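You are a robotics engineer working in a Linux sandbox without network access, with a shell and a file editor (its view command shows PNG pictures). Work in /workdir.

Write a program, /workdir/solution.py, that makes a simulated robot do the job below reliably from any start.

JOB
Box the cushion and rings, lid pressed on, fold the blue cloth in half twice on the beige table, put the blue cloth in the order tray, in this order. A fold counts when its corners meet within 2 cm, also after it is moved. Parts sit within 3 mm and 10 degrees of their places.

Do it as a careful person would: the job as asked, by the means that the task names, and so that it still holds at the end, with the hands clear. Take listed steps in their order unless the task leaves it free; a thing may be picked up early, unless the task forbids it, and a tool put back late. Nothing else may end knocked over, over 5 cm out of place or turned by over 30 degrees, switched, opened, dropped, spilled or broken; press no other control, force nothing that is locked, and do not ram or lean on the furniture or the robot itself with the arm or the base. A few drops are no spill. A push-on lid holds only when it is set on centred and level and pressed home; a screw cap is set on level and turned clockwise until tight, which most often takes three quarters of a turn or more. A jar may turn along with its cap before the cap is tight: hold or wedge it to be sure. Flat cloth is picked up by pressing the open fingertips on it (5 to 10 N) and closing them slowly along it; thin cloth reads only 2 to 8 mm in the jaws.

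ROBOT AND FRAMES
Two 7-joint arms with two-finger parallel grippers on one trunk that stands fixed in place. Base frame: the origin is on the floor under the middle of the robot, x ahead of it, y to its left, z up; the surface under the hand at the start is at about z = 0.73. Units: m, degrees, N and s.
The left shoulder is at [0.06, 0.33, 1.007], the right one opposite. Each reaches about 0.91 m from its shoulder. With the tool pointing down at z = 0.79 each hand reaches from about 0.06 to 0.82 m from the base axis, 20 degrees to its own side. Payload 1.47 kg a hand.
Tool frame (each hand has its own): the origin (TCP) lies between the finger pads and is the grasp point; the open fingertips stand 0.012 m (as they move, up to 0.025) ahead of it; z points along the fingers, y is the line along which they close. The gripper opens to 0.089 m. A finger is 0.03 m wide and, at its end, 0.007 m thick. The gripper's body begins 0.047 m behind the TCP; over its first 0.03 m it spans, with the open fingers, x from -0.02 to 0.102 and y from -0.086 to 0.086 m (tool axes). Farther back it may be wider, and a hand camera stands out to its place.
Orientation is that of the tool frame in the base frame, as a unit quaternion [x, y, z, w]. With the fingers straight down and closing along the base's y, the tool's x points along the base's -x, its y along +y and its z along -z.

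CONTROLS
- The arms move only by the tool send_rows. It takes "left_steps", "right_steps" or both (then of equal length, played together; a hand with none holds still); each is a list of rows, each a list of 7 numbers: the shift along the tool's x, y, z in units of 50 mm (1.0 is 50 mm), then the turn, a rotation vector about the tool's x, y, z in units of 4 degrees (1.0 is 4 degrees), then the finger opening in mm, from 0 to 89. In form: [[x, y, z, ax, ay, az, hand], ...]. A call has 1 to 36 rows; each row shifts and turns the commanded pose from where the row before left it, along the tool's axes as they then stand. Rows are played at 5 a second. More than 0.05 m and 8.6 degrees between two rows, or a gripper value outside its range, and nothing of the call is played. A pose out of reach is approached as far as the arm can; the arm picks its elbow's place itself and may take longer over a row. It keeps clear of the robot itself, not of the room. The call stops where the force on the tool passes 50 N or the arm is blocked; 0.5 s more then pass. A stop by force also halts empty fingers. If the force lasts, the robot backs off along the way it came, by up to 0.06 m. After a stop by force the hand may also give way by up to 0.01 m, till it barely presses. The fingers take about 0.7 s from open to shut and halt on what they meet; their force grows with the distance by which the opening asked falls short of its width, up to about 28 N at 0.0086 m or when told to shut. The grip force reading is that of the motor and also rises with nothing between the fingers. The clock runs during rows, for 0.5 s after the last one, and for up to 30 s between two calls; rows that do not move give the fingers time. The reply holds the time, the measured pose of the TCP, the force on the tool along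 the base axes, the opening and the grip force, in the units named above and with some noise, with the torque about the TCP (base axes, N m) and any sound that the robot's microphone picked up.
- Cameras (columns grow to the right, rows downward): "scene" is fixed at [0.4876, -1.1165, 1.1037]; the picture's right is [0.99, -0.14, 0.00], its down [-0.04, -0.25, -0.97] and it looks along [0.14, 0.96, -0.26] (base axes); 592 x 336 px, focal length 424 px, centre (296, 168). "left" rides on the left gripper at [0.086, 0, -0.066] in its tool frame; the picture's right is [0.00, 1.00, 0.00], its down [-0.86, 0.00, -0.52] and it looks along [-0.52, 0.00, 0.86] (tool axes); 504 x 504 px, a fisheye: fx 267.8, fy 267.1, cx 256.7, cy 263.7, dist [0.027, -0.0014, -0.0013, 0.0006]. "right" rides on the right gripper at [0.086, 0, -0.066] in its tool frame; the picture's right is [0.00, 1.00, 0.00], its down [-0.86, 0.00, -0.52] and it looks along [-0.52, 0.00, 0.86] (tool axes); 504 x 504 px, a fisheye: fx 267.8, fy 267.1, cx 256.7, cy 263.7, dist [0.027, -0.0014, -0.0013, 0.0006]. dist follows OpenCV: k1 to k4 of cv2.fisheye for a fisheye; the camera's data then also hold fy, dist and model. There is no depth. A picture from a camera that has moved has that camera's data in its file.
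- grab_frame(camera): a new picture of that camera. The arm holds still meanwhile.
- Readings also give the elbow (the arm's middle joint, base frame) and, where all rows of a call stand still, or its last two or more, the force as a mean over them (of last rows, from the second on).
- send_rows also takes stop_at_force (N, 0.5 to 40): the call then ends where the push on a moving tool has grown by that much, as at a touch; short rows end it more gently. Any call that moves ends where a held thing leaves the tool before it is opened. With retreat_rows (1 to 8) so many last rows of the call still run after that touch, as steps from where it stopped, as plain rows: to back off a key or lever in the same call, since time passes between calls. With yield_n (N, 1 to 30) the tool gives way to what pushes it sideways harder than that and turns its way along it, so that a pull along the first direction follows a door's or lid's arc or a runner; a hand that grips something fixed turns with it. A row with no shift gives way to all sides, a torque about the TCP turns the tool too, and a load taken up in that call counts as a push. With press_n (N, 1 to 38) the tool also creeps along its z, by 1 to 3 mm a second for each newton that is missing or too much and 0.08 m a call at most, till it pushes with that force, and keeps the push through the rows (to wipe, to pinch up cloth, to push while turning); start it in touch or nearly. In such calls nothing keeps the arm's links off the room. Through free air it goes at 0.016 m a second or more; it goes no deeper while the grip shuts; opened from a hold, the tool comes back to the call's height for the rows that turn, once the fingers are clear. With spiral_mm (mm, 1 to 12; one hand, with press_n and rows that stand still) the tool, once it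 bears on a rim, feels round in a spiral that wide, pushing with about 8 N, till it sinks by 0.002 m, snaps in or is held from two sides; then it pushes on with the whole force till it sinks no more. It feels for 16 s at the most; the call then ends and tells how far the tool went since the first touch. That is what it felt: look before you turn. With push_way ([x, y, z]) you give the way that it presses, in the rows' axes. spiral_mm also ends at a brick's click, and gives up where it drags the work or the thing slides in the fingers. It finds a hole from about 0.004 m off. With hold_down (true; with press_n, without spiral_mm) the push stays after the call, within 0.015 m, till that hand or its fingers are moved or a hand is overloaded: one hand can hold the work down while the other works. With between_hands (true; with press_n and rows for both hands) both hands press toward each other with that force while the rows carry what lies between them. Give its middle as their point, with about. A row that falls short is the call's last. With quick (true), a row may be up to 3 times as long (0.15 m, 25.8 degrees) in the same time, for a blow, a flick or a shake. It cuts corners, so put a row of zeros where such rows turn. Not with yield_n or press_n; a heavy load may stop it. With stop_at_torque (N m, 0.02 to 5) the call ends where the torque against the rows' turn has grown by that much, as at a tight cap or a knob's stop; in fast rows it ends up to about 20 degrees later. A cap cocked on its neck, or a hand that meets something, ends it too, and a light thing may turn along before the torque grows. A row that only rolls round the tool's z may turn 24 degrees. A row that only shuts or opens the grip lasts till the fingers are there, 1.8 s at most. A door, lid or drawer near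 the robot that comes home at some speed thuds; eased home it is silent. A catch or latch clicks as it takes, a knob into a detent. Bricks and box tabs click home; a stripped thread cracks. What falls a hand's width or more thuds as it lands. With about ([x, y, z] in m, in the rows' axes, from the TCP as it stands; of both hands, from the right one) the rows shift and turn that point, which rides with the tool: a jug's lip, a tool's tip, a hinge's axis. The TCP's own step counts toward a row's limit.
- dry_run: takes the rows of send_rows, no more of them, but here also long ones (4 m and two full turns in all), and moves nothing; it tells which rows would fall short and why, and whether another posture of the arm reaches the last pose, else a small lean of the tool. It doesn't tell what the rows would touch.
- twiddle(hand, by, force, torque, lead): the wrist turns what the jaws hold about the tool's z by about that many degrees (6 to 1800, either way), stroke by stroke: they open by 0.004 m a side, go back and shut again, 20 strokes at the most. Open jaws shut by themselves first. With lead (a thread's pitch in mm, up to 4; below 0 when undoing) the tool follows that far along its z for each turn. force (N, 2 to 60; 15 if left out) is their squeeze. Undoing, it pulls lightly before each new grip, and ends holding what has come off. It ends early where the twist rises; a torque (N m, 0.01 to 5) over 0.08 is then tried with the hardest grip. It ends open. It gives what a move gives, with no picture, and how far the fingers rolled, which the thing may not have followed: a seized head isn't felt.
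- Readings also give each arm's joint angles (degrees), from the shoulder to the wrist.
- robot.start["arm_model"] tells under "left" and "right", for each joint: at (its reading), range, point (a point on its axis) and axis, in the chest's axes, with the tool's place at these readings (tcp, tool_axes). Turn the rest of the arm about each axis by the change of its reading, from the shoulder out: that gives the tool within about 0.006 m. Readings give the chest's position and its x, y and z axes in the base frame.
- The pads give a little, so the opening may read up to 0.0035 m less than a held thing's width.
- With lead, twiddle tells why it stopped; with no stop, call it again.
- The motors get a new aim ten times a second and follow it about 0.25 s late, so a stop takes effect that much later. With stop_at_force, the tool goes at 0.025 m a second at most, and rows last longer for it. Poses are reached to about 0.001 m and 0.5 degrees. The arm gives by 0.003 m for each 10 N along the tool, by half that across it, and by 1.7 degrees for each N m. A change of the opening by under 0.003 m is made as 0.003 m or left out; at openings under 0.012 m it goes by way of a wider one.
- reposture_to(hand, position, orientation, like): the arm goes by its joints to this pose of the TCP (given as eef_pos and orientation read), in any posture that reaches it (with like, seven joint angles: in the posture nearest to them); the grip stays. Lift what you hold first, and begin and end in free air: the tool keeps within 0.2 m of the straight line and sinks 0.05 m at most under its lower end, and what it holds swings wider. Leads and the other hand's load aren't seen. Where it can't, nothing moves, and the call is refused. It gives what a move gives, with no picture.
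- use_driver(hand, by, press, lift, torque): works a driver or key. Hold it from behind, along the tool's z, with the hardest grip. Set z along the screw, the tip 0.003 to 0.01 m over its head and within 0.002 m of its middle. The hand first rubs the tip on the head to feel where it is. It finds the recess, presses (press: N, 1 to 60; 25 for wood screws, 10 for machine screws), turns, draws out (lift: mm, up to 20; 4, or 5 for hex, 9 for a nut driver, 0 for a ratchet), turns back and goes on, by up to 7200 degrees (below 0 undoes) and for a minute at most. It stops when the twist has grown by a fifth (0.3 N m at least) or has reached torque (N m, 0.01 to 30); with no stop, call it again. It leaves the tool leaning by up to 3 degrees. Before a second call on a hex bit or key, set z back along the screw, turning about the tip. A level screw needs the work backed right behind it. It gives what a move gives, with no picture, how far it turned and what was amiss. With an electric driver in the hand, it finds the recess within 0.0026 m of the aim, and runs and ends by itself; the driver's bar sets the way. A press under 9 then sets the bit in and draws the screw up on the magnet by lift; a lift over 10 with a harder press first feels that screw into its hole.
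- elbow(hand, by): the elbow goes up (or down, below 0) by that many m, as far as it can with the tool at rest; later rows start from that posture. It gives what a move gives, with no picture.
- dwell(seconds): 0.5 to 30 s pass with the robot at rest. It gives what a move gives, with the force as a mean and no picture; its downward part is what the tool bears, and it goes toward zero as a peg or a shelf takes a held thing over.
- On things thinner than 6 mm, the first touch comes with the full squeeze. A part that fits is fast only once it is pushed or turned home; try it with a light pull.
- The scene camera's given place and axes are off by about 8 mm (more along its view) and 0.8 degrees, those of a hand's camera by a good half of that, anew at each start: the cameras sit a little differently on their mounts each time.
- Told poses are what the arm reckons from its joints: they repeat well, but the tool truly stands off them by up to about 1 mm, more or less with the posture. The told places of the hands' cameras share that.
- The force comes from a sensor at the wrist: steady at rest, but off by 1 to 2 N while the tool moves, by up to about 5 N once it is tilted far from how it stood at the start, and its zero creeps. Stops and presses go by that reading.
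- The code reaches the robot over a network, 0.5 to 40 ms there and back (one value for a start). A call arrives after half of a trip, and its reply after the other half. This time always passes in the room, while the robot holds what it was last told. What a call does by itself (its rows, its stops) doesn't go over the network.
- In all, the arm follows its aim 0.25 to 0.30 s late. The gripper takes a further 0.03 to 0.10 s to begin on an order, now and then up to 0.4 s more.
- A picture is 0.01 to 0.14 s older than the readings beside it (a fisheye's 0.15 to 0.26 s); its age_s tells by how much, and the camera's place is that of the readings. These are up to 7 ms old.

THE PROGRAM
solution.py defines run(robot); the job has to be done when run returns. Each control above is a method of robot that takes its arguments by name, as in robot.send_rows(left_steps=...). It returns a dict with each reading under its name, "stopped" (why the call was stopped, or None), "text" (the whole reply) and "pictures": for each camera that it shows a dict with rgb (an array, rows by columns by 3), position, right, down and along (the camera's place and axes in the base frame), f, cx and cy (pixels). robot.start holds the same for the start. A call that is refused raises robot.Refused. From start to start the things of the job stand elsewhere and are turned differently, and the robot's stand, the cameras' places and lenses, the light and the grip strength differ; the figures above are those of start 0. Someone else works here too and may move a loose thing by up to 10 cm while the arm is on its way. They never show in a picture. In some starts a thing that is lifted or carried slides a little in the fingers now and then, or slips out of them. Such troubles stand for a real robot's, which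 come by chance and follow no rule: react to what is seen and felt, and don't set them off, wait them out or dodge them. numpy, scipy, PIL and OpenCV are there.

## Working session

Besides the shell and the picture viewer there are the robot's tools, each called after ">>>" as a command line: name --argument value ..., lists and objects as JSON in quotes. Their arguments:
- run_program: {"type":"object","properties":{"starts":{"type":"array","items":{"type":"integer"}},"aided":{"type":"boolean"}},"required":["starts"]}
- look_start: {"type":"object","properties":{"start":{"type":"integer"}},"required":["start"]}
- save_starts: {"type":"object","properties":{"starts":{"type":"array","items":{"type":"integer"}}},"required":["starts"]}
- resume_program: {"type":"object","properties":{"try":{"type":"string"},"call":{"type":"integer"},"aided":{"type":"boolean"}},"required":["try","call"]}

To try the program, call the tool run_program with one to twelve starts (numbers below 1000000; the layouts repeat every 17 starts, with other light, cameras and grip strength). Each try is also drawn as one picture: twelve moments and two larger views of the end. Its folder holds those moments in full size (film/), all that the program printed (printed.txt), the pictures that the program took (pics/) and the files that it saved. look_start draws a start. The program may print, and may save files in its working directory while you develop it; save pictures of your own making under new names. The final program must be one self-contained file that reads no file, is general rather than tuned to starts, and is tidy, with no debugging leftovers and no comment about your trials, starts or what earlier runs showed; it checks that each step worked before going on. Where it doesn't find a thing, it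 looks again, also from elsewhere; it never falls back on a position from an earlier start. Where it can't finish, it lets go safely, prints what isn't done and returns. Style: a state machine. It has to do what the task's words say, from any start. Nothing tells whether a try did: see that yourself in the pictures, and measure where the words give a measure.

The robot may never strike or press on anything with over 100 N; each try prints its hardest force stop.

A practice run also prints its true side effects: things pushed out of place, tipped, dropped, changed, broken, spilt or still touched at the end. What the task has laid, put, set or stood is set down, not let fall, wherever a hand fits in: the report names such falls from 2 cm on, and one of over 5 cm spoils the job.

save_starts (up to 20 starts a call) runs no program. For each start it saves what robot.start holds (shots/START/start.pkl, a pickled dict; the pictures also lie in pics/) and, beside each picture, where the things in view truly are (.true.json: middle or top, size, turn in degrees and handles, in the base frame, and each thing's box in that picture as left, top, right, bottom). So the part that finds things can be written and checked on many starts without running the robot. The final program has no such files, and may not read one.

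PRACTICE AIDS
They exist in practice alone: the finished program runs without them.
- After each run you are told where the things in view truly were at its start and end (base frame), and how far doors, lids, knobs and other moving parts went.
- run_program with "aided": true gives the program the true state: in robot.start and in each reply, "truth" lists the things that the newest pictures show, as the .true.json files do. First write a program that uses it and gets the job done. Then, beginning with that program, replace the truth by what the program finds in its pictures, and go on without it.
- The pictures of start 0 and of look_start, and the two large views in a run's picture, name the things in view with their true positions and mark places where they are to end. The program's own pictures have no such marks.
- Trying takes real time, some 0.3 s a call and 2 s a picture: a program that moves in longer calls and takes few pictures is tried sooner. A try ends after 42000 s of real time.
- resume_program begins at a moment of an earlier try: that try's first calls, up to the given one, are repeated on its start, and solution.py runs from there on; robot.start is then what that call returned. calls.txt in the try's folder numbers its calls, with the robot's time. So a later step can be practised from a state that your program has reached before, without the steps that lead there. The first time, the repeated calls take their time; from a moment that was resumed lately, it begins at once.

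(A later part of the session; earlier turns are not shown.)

```bash
cd /workdir && ls && cat build.sh && cat dev/motion.py dev/camera.py
```

```text
__pycache__
build.sh
dev
mont.py
pics
runs
shots
solution.py
start0
sumlog.sh
tops.py
v
#!/bin/bash
cd /workdir/dev; cat motion.py camera.py parts.py outline.py cell.py boxing.py folding.py "$@" > ../solution.py; python3 -m py_compile ../solution.py
import cv2
import numpy as np
from scipy import ndimage
from scipy.optimize import least_squares
from scipy.spatial.transform import Rotation

# --------------------------------------------------------------------------
# Geometry
# --------------------------------------------------------------------------

UP = np.array([0.0, 0.0, 1.0])
TABLE_Z = 0.73
SHOULDER_Z = 1.007
SHOULDER = {"left": np.array([0.06, 0.33]), "right": np.array([0.06, -0.33])}


def rotation(vector):
    return Rotation.from_rotvec(vector).as_matrix()


def rotvec(matrix):
    return Rotation.from_matrix(matrix).as_rotvec()


def turn_z(degrees):
    return rotation(np.radians(degrees) * UP)


def unit(vector):
    vector = np.asarray(vector, float)
    return vector / (np.linalg.norm(vector) + 1e-12)


def heading(vector):
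    return float(np.degrees(np.arctan2(vector[1], vector[0])))


def direction(degrees):
    return np.array([np.cos(np.radians(degrees)), np.sin(np.radians(degrees))])


def nearest_angle(angle, to, period=360.0):
    return angle + period * np.round((to - angle) / period)


def at(xy, z):
    return np.array([xy[0], xy[1], z], float)


def tip_reach(opening):
    """How far the fingertips stand ahead of the TCP at this opening (m)."""
    return float(np.interp(opening, [0.0, 0.02, 0.04, 0.055, 0.07, 0.089],
                           [0.0250, 0.0250, 0.0238, 0.0217, 0.0184, 0.012]))


class Pose:
    """A tool pose: the TCP, the wrist's unwrapped yaw and a lean off the vertical.

    At yaw 180 the camera is on the side away from the robot and the wrist is
    in the middle of its range. The lean is a rotation vector in the base frame.
    """

    FLIP = np.diag([-1.0, 1.0, -1.0])

    def __init__(self, p, yaw, lean=(0.0, 0.0, 0.0)):
        self.p = np.array(p, float)
        self.yaw = float(yaw)
        self.lean = np.array(lean, float)

    @property
    def R(self):
        return rotation(self.lean) @ turn_z(self.yaw) @ self.FLIP

    @classmethod
    def of(cls, p, R, yaw_near):
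        axis = np.cross(-UP, R[:, 2])
        lean = unit(axis) * np.arctan2(np.linalg.norm(axis), -R[2, 2])
        level = rotation(-lean) @ R @ cls.FLIP
        return cls(p, nearest_angle(heading(level[:, 0]), yaw_near), lean)

    def shifted(self, by):
        return Pose(self.p + by, self.yaw, self.lean)

    def at_height(self, z):
        return Pose(at(self.p, z), self.yaw, self.lean)

    def toward(self, other, share):
        return Pose(self.p + share * (other.p - self.p),
                    self.yaw + share * (other.yaw - self.yaw),
                    self.lean + share * (other.lean - self.lean))


def mid_yaw(hand, xy):
    """The yaw at which this hand's wrist is in the middle of its range."""
    return 180.0 + heading(np.asarray(xy)[:2] - SHOULDER[hand])


def in_reach(hand, pose, farthest=0.635):
    """Whether the wrist would be neither too near the shoulder nor too far from it."""
    along = pose.R[:, 2]
    wrist = pose.p - 0.247 * along - at(SHOULDER[hand], SHOULDER_Z)
    wrist -= 0.076 * unit(wrist - (wrist @ along) * along)
    return 0.108 < np.linalg.norm(wrist) < farthest


# --------------------------------------------------------------------------
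# Motion
# --------------------------------------------------------------------------

class Rig:
    """The two arms, driven by poses in the base frame."""

    def __init__(self, robot):
        self.robot = robot
        self.reading = robot.start
        self.short = False
        self.sounds = ""
        self.jaw = {hand: 0.0 if self.squeeze(hand) > 3 else min(89.0, 1000 * self.width(hand)) for hand in SHOULDER}

    def pose(self, hand):
        p = self.reading[hand + "_eef_pos"]
        R = Rotation.from_quat(self.reading[hand + "_orientation"]).as_matrix()
        roll = self.reading[hand + "_joint angles"][6]
        return Pose.of(p, R, mid_yaw(hand, p) + (roll if hand == "left" else -roll))

    def width(self, hand):
        return self.reading[hand + "_grip_width"]

    def squeeze(self, hand):
        return self.reading[hand + "_grasp_force"]

    def force(self, hand):
        return np.array(self.reading.get(hand + "_mean force", self.reading[hand + "_contact_force"]))

    @property
    def stopped(self):
        return bool(self.reading["stopped"])

    def send(self, rows, **options):
        steps = {hand + "_steps": [[float(v) for v in row] for row in rows[hand]] for hand in rows}
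        self.reading = self.robot.send_rows(**steps, **options)
        self.short = any("out of reach" in key for key in self.reading)
        self.sounds += str(self.reading.get("heard", ""))
        for hand in rows:
            self.jaw[hand] = rows[hand][-1][6]
        return not (self.stopped or self.short)

    def sample(self, paths, step, turn):
        """Cuts the hands' paths into poses that lie a row apart."""
        now = {hand: self.pose(hand) for hand in paths}
        poses = {hand: [] for hand in paths}
        for goals in zip(*paths.values()):
            goals = dict(zip(paths, goals))
            count = 1
            for hand, goal in goals.items():
                angle = np.hypot(goal.yaw - now[hand].yaw,
                                 np.degrees(np.linalg.norm(goal.lean - now[hand].lean)))
                count = max(count, np.linalg.norm(goal.p - now[hand].p) / step, angle / turn)
            count = int(np.ceil(count))
            for hand, goal in goals.items():
                poses[hand] += [now[hand].toward(goal, (i + 1) / count) for i in range(count)]
            now = goals
        return poses

    def rows(self, hand, poses, jaw=None):
        jaw = self.jaw[hand] if jaw is None else jaw
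        rows, last = [], self.pose(hand)
        for pose in poses:
            R = last.R
            rows.append([*(R.T @ (pose.p - last.p) / 0.05),
                         *(np.degrees(rotvec(R.T @ pose.R)) / 4), jaw])
            last = pose
        return rows

    def follow(self, paths, jaw=None, step=0.045, turn=8.0, rest=0, **options):
        """Plays a list of poses for each hand; False if it was stopped or fell short."""
        poses = self.sample(paths, step, turn)
        for hand in poses:
            poses[hand] += poses[hand][-1:] * rest
        for first in range(0, len(next(iter(poses.values()))), 36):
            rows = {hand: self.rows(hand, poses[hand][first:first + 36], jaw) for hand in poses}
            if not self.send(rows, **options):
                return False
        return True

    def move(self, hand, *poses, **options):
        return self.follow({hand: list(poses)}, **options)

    def set_jaws(self, hands, opening, rows=1, **options):
        """Takes the jaws of these hands to an opening (mm) in so many rows."""
        return self.send({hand: [[0, 0, 0, 0, 0, 0, value] for value in
                                 np.linspace(self.jaw[hand], opening, rows + 1)[1:]]
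                          for hand in hands}, **options)

    def press(self, hands, force, rows):
        """Pushes along the tools with this force for so many rows."""
        return self.send({hand: [[0, 0, 0, 0, 0, 0, self.jaw[hand]]] * rows for hand in hands}, press_n=force)

    def shut(self, hand, opening=0.0):
        """Shuts the jaws towards an opening (mm), again if they stall with a weak grip."""
        for _ in range(3):
            self.set_jaws([hand], opening)
            if self.squeeze(hand) > 14 or 1000 * self.width(hand) < opening + 1:
                return
            self.set_jaws([hand], min(89.0, 1000 * self.width(hand) + 4))

    def picture(self, camera):
        self.frame = self.robot.grab_frame(camera=camera)
        return self.frame["pictures"][camera]


# --------------------------------------------------------------------------
# Cameras and colours
# --------------------------------------------------------------------------

class View:
    """A picture from a hand camera, with the camera's mounting error taken out.

    The error is a shift (m) and a rotation vector, both in the camera's axes.
    Colours are taken against the table's: level is the log of the brightness,
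    green that of green over red, and blue that of blue over green.
    """

    def __init__(self, picture, mount, table):
        self.table = table
        self.rgb = np.ascontiguousarray(picture["rgb"])
        self.told_p = np.array(picture["position"], float)
        u, _, vt = np.linalg.svd(np.stack([picture[k] for k in ("right", "down", "along")], 1))
        self.told_R = u @ vt
        self.focal = np.array([picture["f"], picture.get("fy", picture["f"])], float)
        self.centre = np.array([picture["cx"], picture["cy"]], float)
        self.dist = np.array(picture["dist"], float)
        self.remount(mount)
        self.white = self.table_colour()
        if table.colour is not None:
            self.white = table.colour * self.white[1] / table.colour[1]
        self.colour = self.rgb.astype(np.float32) / self.white
        logs = np.log(cv2.GaussianBlur(self.colour, (0, 0), 0.8) + 0.025)
        self.level = logs[..., 1]
        self.green = logs[..., 1] - logs[..., 0]
        self.blue = logs[..., 2] - logs[..., 1]

    def table_colour(self):
        """The bare table's colour: that of the brighter part of what lies under the camera."""
        pixels = Grid(self.p, 0.2, 0.004).warp(self, self.rgb, TABLE_Z).reshape(-1, 3).astype(np.float32)
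        return np.median(pixels[pixels.sum(1) >= np.percentile(pixels.sum(1), 70)], axis=0) + 1

    def remount(self, mount):
        self.p = self.told_p + self.told_R @ mount[:3]
        self.R = self.told_R @ rotation(mount[3:])

    def bend(self, angle):
        k, square = self.dist, angle * angle
        return angle * (1 + square * (k[0] + square * (k[1] + square * (k[2] + square * k[3]))))

    def project(self, points):
        local = (np.asarray(points) - self.p) @ self.R
        radius = np.hypot(local[..., 0], local[..., 1]) + 1e-12
        scale = self.bend(np.arctan2(radius, local[..., 2])) / radius
        return self.centre + self.focal * local[..., :2] * scale[..., None]

    def rays(self, pixels):
        flat = (np.asarray(pixels, float) - self.centre) / self.focal
        radius = np.linalg.norm(flat, axis=-1) + 1e-12
        angle = radius.copy()
        for _ in range(6):
            angle += radius - self.bend(angle)
        local = np.concatenate([flat * (np.sin(angle) / radius)[..., None], np.cos(angle)[..., None]], -1)
        return local @ self.R.T

    def on_plane(self, pixels, z):
        rays = self.rays(pixels)
        return self.p + rays * ((z - self.p[2]) / np.minimum(rays[..., 2], -1e-3))[..., None]

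    def sample(self, image, pixels):
        pixels = np.asarray(pixels, np.float32)
        return cv2.remap(image, pixels[..., 0], pixels[..., 1], cv2.INTER_LINEAR)


class Grid:
    """A square raster on a level plane: rows run along x, columns along y."""

    def __init__(self, centre, half, cell):
        self.cell = cell
        self.size = int(round(2 * half / cell))
        self.origin = np.asarray(centre, float)[:2] - half

    def points(self, z):
        steps = np.arange(self.size) * self.cell
        return np.stack(np.broadcast_arrays(self.origin[0] + steps[:, None], self.origin[1] + steps[None, :], z), -1)

    def to_xy(self, pixels):
        return self.origin + np.asarray(pixels, float)[..., ::-1] * self.cell

    def to_pixels(self, xy):
        return ((np.asarray(xy, float)[..., :2] - self.origin) / self.cell)[..., ::-1]

    def warp(self, view, image, z):
        return view.sample(image, view.project(self.points(z)))

    def shown(self, view, z):
        return self.warp(view, np.ones_like(view.level), z) > 0.99


def flatten(eye, points, z):
    """Where points appear on a level plane, seen from the eye."""
    return eye[:2] + (points[..., :2] - eye[:2]) * ((z - eye[2]) / (points[..., 2] - eye[2]))[..., None]


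def blobs(mask):
    labels, count = ndimage.label(mask)
    return [labels == k + 1 for k in range(count)]


def largest(mask):
    labels, count = ndimage.label(mask)
    return labels == 1 + np.argmax(np.bincount(labels.ravel())[1:]) if count else mask


def bare_table(view, grid):
    """Where the view shows a top of the table's or the board's colour."""
    level, green, blue = (grid.warp(view, image, TABLE_Z) for image in (view.level, view.green, view.blue))
    like = (np.abs(green) < 0.09) & (np.abs(blue - 0.02) < 0.14) & (level > -1.2) & grid.shown(view, TABLE_Z)
    return largest(ndimage.binary_opening(like, iterations=max(1, int(0.005 / grid.cell))))


class Table:
    """The table's colour, and its near and right edges as far as views from high up have shown them."""

    def __init__(self):
        self.colour = None
        self.corner = np.full(2, np.inf)

    def extend(self, view):
        if self.colour is None:
            self.colour = view.white
        grid = Grid(view.p, 0.36, 0.002)
        level, green, blue = (grid.warp(view, image, TABLE_Z) for image in (view.level, view.green, view.blue))
        plain = (np.abs(green) < 0.06) & (np.abs(blue) < 0.08) & (level > -0.6)
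        plain = largest(ndimage.binary_opening(plain & grid.shown(view, TABLE_Z), iterations=3))
        if not plain.any():
            return
        for axis in (0, 1):
            count = plain.sum(1 - axis)
            begins = ndimage.median_filter(count, 9) > 0.3 * count.max()
            self.corner[axis] = min(self.corner[axis], grid.origin[axis] + grid.cell * np.argmax(begins))

    def depth(self, xy):
        """How far points lie inside these edges."""
        return (np.asarray(xy)[..., :2] - self.corner).min(-1)


def on_table(view, grid, z):
    """Where the grid has the table for its background."""
    return view.table.depth(flatten(view.p, grid.points(z), TABLE_Z)) > 0.008
```

```bash
cd /workdir && cat dev/outline.py dev/cell.py dev/folding.py
```

```text
# --------------------------------------------------------------------------
# The cloth's outline
# --------------------------------------------------------------------------

CLOTH_SIDE = 0.30


def cloth_pixels(view):
    return ((view.blue > 0.21) & (view.green > 0.06) & (view.blue > 0.6 * view.green)).astype(np.float32)


class Leg:
    """The straight stretch of an outline that begins at a vertex."""

    def __init__(self, rim):
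        away = np.maximum.accumulate(np.linalg.norm(rim - rim[0], axis=1))
        self.length = 0.05
        for _ in range(4):
            points = rim[(away > 0.008) & (away < max(self.length - 0.008, 0.025))]
            self.origin = points.mean(0)
            self.way = np.linalg.svd(points - self.origin, full_matrices=False)[2][0]
            self.way *= np.sign(self.way @ (self.origin - rim[0]))
            off = np.abs((rim - self.origin) @ [-self.way[1], self.way[0]])
            self.length = away[np.argmax((off > 0.006) & (away > 0.015))]


class Corner:
    """A vertex of the outline, with the straight legs on both its sides."""

    def __init__(self, rim, index):
        rim = np.roll(rim, -index, 0)
        self.p = rim[0]
        self.legs = first, second = Leg(rim), Leg(np.roll(rim[::-1], 1, 0))
        self.inward = unit(first.way + second.way)
        self.angle = (heading(second.way) - heading(first.way)) % 360
        self.sharp = False
        if 55 < self.angle < 125:
            share = np.linalg.solve(np.stack([first.way, -second.way], 1), second.origin - first.origin)[0]
            meet = first.origin + share * first.way
            self.sharp = np.linalg.norm(meet - self.p) < 0.009
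            self.p = meet if self.sharp else self.p

    @property
    def clean(self):
        """Whether it looks like one of the cloth's own corners, lying flat."""
        return self.sharp and abs(self.angle - 90) < 13 and min(leg.length for leg in self.legs) > 0.05


class Outline:
    """The cloth as seen from above. Its rim and its corners run anticlockwise."""

    def __init__(self, view, around):
        grid, z = Grid(around, 0.4, 0.001), TABLE_Z + 0.002
        mask = (grid.warp(view, cloth_pixels(view), z) > 0.5) & (view.table.depth(grid.points(z)) > -0.015)
        mask = ndimage.binary_fill_holes(largest(ndimage.binary_opening(mask, iterations=2)))
        self.cover = mask.sum() * grid.cell ** 2 / CLOTH_SIDE ** 2
        if self.cover < 0.06:
            return
        contour = max(cv2.findContours(mask.astype(np.uint8), cv2.RETR_EXTERNAL, cv2.CHAIN_APPROX_NONE)[0], key=len)
        self.rim = grid.to_xy(contour[:, 0])
        self.inside = grid.to_xy(np.argwhere(mask)[::3, ::-1])
        self.centre = self.inside.mean(0)
        vertices = grid.to_xy(cv2.approxPolyDP(contour, 0.004 / grid.cell, True)[:, 0])
        corners = [Corner(self.rim, np.argmin(np.linalg.norm(self.rim - p, axis=1))) for p in vertices]
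        self.corners = [corner for corner in corners if corner.angle < 150]

    def inward(self, point, radius=0.045):
        near = self.inside[np.linalg.norm(self.inside - point, axis=1) < radius]
        return unit((near.mean(0) if len(near) else self.centre) - point)

    def farthest(self, point):
        return self.rim[np.argmax(np.linalg.norm(self.rim - point, axis=1))]

    def hems(self):
        """Pairs of clean corners with a straight side of the cloth's length between them."""
        clean = [corner for corner in self.corners if corner.clean]
        return [(a, b) for a in clean for b in clean
                if abs(np.linalg.norm(b.p - a.p) - CLOTH_SIDE) < 0.035 and a.legs[0].way @ unit(b.p - a.p) > 0.98
                and b.legs[1].way @ unit(a.p - b.p) > 0.98]


# --------------------------------------------------------------------------
# The work cell: the arms, the right hand's camera and what stands fixed
# --------------------------------------------------------------------------

class Trouble(Exception):
    """A step did not work; the state machine decides what comes next."""


class Cell:
    TRAVEL_Z = TABLE_Z + 0.105
    PARK = {"left": Pose((0.40, 0.34, 1.03), 180), "right": Pose((0.42, -0.33, 1.03), 180)}

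    def __init__(self, robot):
        self.rig = Rig(robot)
        self.mount = np.zeros(6)
        self.table = Table()
        self.board = None
        self.tray = None

    def look(self):
        return View(self.rig.picture("right"), self.mount, self.table)

    def rise(self, hand):
        """Lifts an empty hand straight up to a safe height."""
        for _ in range(3):
            now = self.rig.pose(hand)
            if now.p[2] > self.TRAVEL_Z - 0.003 or self.rig.move(hand, now.at_height(self.TRAVEL_Z), step=0.02):
                return

    def travel(self, hand, goal, jaw=None):
        """Goes up to a safe height, across, and down to the goal."""
        now = self.rig.pose(hand)
        path = [now.at_height(self.TRAVEL_Z)] if now.p[2] < self.TRAVEL_Z - 0.003 else []
        path += [goal.at_height(self.TRAVEL_Z)] if goal.p[2] < self.TRAVEL_Z else []
        if not self.rig.move(hand, *path, goal, jaw=jaw, rest=2):
            raise Trouble(self.rig.reading["stopped"] or f"the {hand} hand cannot reach its place")

    def look_from(self, pose):
        self.travel("right", pose)
        return self.look()


# --------------------------------------------------------------------------
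# Spreading, folding and delivering the cloth
# --------------------------------------------------------------------------

def reaching(hand, tips, yaw):
    """The pose with the shut fingertips at a point, leaning only as far as the reach needs."""
    outward = np.cross(-UP, at(unit(np.asarray(tips)[:2] - SHOULDER[hand]), 0))
    for angle in np.radians(np.arange(0, 62, 2.0)):
        pose = Pose(tips, yaw, angle * outward)
        pose = pose.shifted(-tip_reach(0) * pose.R[:, 2])
        if in_reach(hand, pose, 0.615):
            break
    return pose


class Grip:
    """A place where a hand pinches up a pleat, and the heading of that pleat into the cloth."""

    def __init__(self, xy, inward):
        self.xy, self.inward = np.asarray(xy, float), float(inward)

    @classmethod
    def near(cls, point, inward, inset):
        return cls(point + inset * inward, heading(inward))


class Folding:
    """Both hands' work on the cloth."""

    OPENING = 40
    CLEAR_Z = TABLE_Z + 0.11

    def __init__(self, cell):
        self.cell, self.rig = cell, cell.rig
        self.held = {}
        self.lane = None
        self.next_tip = None
        self.openings = 0

    # ---- looking ----

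    def tips(self, hand):
        pose = self.rig.pose(hand)
        return pose.p + tip_reach(0) * pose.R[:, 2]

    def go(self, paths, **options):
        if not self.rig.follow(paths, **options):
            raise Trouble(self.rig.reading["stopped"] or "a hand cannot reach its place")

    def withdraw(self, goals, **options):
        """Takes empty hands up and over to these poses."""
        for hand in goals:
            self.cell.rise(hand)
        self.go({hand: [goal] for hand, goal in goals.items()}, **options)

    def observe(self):
        """The cloth's outline, from the right hand's camera over the lane."""
        over = self.lane + (0.20, 0)
        for shift in ((0, 0), (0.12, 0), (0, -0.18), (-0.05, 0.1)):
            goals = {"right": reaching("right", at(over + (-0.02, -0.08) + shift, 1.0), 180)}
            if "left" not in self.held:
                goals["left"] = Pose((0.28, 0.40, 1.0), 180)
            self.withdraw(goals, rest=2)
            outline = Outline(self.cell.look(), over)
            if outline.cover > 0.06:
                return outline
        raise Trouble("the cloth was not found")

    # ---- handling ----

    def wrist_yaw(self, hand, grip, turn):
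        """Of the two yaws that fit a grip, the one that leaves the wrist more room for a turn."""
        middle = mid_yaw(hand, grip.xy)
        yaws = [nearest_angle(grip.inward + side, middle) for side in (0, 180)]
        return min(yaws, key=lambda yaw: max(abs(yaw - middle), abs(yaw + turn - middle)))

    def holds(self, hand):
        return self.rig.width(hand) > 0.0015 and self.rig.squeeze(hand) > 12

    def pinch(self, grips, turns):
        """Presses the open fingertips on the cloth and draws them together."""
        rig = self.rig
        yaws = {hand: self.wrist_yaw(hand, grip, turns[hand]) for hand, grip in grips.items()}

        def poses(*heights):
            return {hand: [reaching(hand, at(grips[hand].xy, z), yaws[hand]) for z in heights] for hand in grips}

        self.go(poses(self.CLEAR_Z, TABLE_Z + 0.05), jaw=self.OPENING)
        rig.follow(poses(TABLE_Z + 0.002), step=0.012, stop_at_force=6)
        rig.press(grips, 7, 3)
        rig.set_jaws(grips, 0, 8, press_n=7)
        for hand in grips:
            self.held[hand] = yaws[hand] - grips[hand].inward
            if rig.squeeze(hand) < 14:
                rig.shut(hand)
        self.go({hand: [rig.pose(hand).shifted(0.025 * UP)] for hand in grips}, step=0.012, rest=1)
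        self.check_holds()

    def check_holds(self):
        if not all(self.holds(hand) for hand in self.held):
            raise Trouble("the cloth is not between the fingers")

    def let_go(self, hands):
        """Lowers the pleats to the table and strokes them open."""
        rig = self.rig
        for hand in hands:
            rig.move(hand, rig.pose(hand).shifted((TABLE_Z - 0.004 - self.tips(hand)[2]) * UP),
                     step=0.005, stop_at_force=2.5)
            rig.move(hand, rig.pose(hand).shifted(0.002 * UP))
        rig.set_jaws(hands, self.OPENING, 2)
        for hand in hands:
            del self.held[hand]
        rig.follow({hand: [rig.pose(hand).at_height(Cell.TRAVEL_Z)] for hand in hands}, step=0.025)

    def yaws_for(self, inwards):
        """The yaws at which the held pleats point these ways, as far as the wrists turn."""
        yaws = {}
        for hand, inward in inwards.items():
            now, middle = self.rig.pose(hand).yaw, mid_yaw(hand, self.lane + (0.2, 0))
            yaws[hand] = np.clip(nearest_angle(inward + self.held[hand], now), middle - 150, middle + 150)
        return yaws

    def stance(self, middle, z, span, across, yaws):
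        """Both hands' poses at the ends of a level line, or the one hand's at its middle."""
        side = {"left": 0.5, "right": -0.5}
        return {hand: reaching(hand, at(middle + side[hand] * span * direction(across), z), yaw)
                for hand, yaw in yaws.items()}

    def play(self, stances, **options):
        self.go({hand: [stance[hand] for stance in stances] for hand in stances[0]}, **options)

    def hang(self, middle, length, across, yaws):
        """Lifts the cloth clear of the table and takes it to a place; gives the hands' span."""
        tips = [self.tips(hand)[:2] for hand in yaws]
        start, line = np.mean(tips, axis=0), tips[0] - tips[-1]
        span, was = np.linalg.norm(line), nearest_angle(heading(line), across)
        now = {hand: self.rig.pose(hand).yaw for hand in yaws}
        top = TABLE_Z + length + 0.045
        stances = [self.stance(start, TABLE_Z + 0.4 * length, span, was, now)]
        stances += [self.stance(start + share * (middle - start), TABLE_Z + 0.4 * length + min(1, 2 * share) * (
            top - TABLE_Z - 0.4 * length), span, was + share * (across - was),
            {hand: now[hand] + share * (yaws[hand] - now[hand]) for hand in yaws})
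            for share in np.linspace(0, 1, 7)[1:]]
        self.play(stances, step=0.035, rest=3)
        self.check_holds()
        return span

    def stretch(self, middle, span, across, yaws):
        """Draws the hands apart till the cloth between them is taut; gives their span."""
        z = self.tips("left")[2]

        def tension():
            return (self.rig.force("right") - self.rig.force("left"))[:2] @ direction(across) / 2

        for _ in range(12):
            before, span = tension(), span + 0.01
            self.play([self.stance(middle, z, span, across, yaws)], rest=3)
            if tension() > before + 0.4:
                break
        return span - 0.005

    def lay(self, end, way, length, across, inwards, taut=False):
        """Hangs the cloth up and trails it onto the table, the hands moving one way to an end."""
        yaws, way = self.yaws_for(inwards), direction(way)
        run = length + 0.09
        span = self.hang(end - run * way, length, across, yaws)
        if taut:
            span = self.stretch(end - run * way, span, across, yaws)
        self.play([self.stance(end - left * way, TABLE_Z + height, span, across, yaws) for left, height in (
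            (run, length + 0.015), (run - 0.07, length - 0.025), (0.025, 0.018), (0, 0.014))], step=0.028)
        self.check_holds()

    def free_hands(self):
        """Lays down whatever the hands still hold."""
        if self.held:
            self.let_go(list(self.held))

    # ---- states ----

    def find_lane(self):
        """Finds the tray, and the near end of the free lane between it and the board."""
        cell = self.cell
        cell.tray = None
        for x, y in ((0.42, 0.14), (0.50, 0.20), (0.36, 0.20), (0.45, 0.04)):
            self.withdraw({"left": Pose((0.26, 0.40, 1.03), 180), "right": reaching("right", (x, y, 1.02), 200)},
                          jaw=self.OPENING, rest=2)
            view = cell.look()
            cell.tray = spot_tray(view, Grid((0.45, 0.38), 0.33, 0.0015))
            if cell.tray:
                left, right = cell.tray.corners[:, 1].min(), cell.board.corners[:, 1].max()
                self.lane = np.array([cell.table.corner[0], min((left + right) / 2, left - 0.18)])
                return "size up"
        raise Trouble("the tray was not found")

    def size_up(self):
        self.outline = outline = self.observe()
        hems = outline.hems()
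        if outline.cover > 0.85 and any(min(a.legs[1].length, b.legs[0].length) > 0.19 for a, b in hems):
            return "first fold"
        return "turn out" if hems else "draw out"

    def draw_out(self):
        """Hangs the cloth by a corner and trails it out along its diagonal."""
        outline = self.outline
        near = SHOULDER["left"] if self.next_tip is None else self.next_tip
        tip = outline.rim[np.argmin(np.linalg.norm(outline.rim - near, axis=1))] if self.next_tip is None \
            else outline.farthest(self.next_tip)
        self.next_tip, self.openings = None, 0
        grip = Grip.near(tip, outline.inward(tip), 0.027)
        self.withdraw({"right": Cell.PARK["right"]})
        self.pinch({"left": grip}, {"left": nearest_angle(-32, grip.inward) - grip.inward})
        self.lay(self.lane + (0.07, 0.12), 148, 0.385, 90, {"left": -32})
        return "open"

    def open_out(self):
        """With one corner in the left hand, takes a neighbouring corner, or brings one to light."""
        outline, held = self.observe(), self.tips("left")[:2]
        self.check_holds()
        neighbours = [corner for corner in outline.corners
                      if corner.clean and 0.245 < np.linalg.norm(corner.p - held) < 0.31
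                      and max(leg.way @ unit(held - corner.p) for leg in corner.legs) > 0.95]
        if neighbours:
            corner = max(neighbours, key=lambda corner: min(leg.length for leg in corner.legs))
            return self.spread({"right": Grip.near(corner.p, corner.inward, 0.028)})
        self.openings += 1
        if self.openings > 2:
            self.next_tip = held
            self.let_go(["left"])
            return "size up"
        tail = outline.farthest(held)
        ring = outline.rim[np.abs(np.linalg.norm(outline.rim - tail, axis=1) - 0.095) < 0.002]
        point = ring[np.argmax(np.linalg.norm(ring - held, axis=1))]
        grip = Grip.near(point, outline.inward(point, 0.03), 0.02)
        turn = nearest_angle(90 - heading(held - grip.xy), 0)
        self.pinch({"right": grip}, {"right": turn})
        self.lay(self.lane + (0.07, -0.03), 180, 0.24, 90, {"left": -75, "right": grip.inward + turn}, taut=True)
        self.let_go(["right"])
        return "open"

    def turn_out(self):
        ends = max(self.outline.hems(), key=lambda hem: abs(hem[0].p[1] - hem[1].p[1]))
        return self.spread({hand: Grip.near(corner.p, corner.inward, 0.028)
                            for hand, corner in zip(("right", "left"), sorted(ends, key=lambda end: end.p[1]))})

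    def spread(self, grips):
        """Hangs the cloth by two neighbouring corners and trails it out flat."""
        left = grips["left"].xy if "left" in grips else self.tips("left")[:2]
        outward = np.cross(at(left - grips["right"].xy, 0), at(direction(grips["right"].inward), 0))[2] > 0
        inwards = {"left": -135, "right": 135} if outward else {"left": -45, "right": 45}
        self.pinch(grips, {hand: nearest_angle(inwards[hand] - grip.inward, 0) for hand, grip in grips.items()})
        self.lay(self.lane + (0.36 if outward else 0.07, 0), 0 if outward else 180, 0.275, 90, inwards, taut=True)
        self.let_go(["left", "right"])
        return "size up"
```

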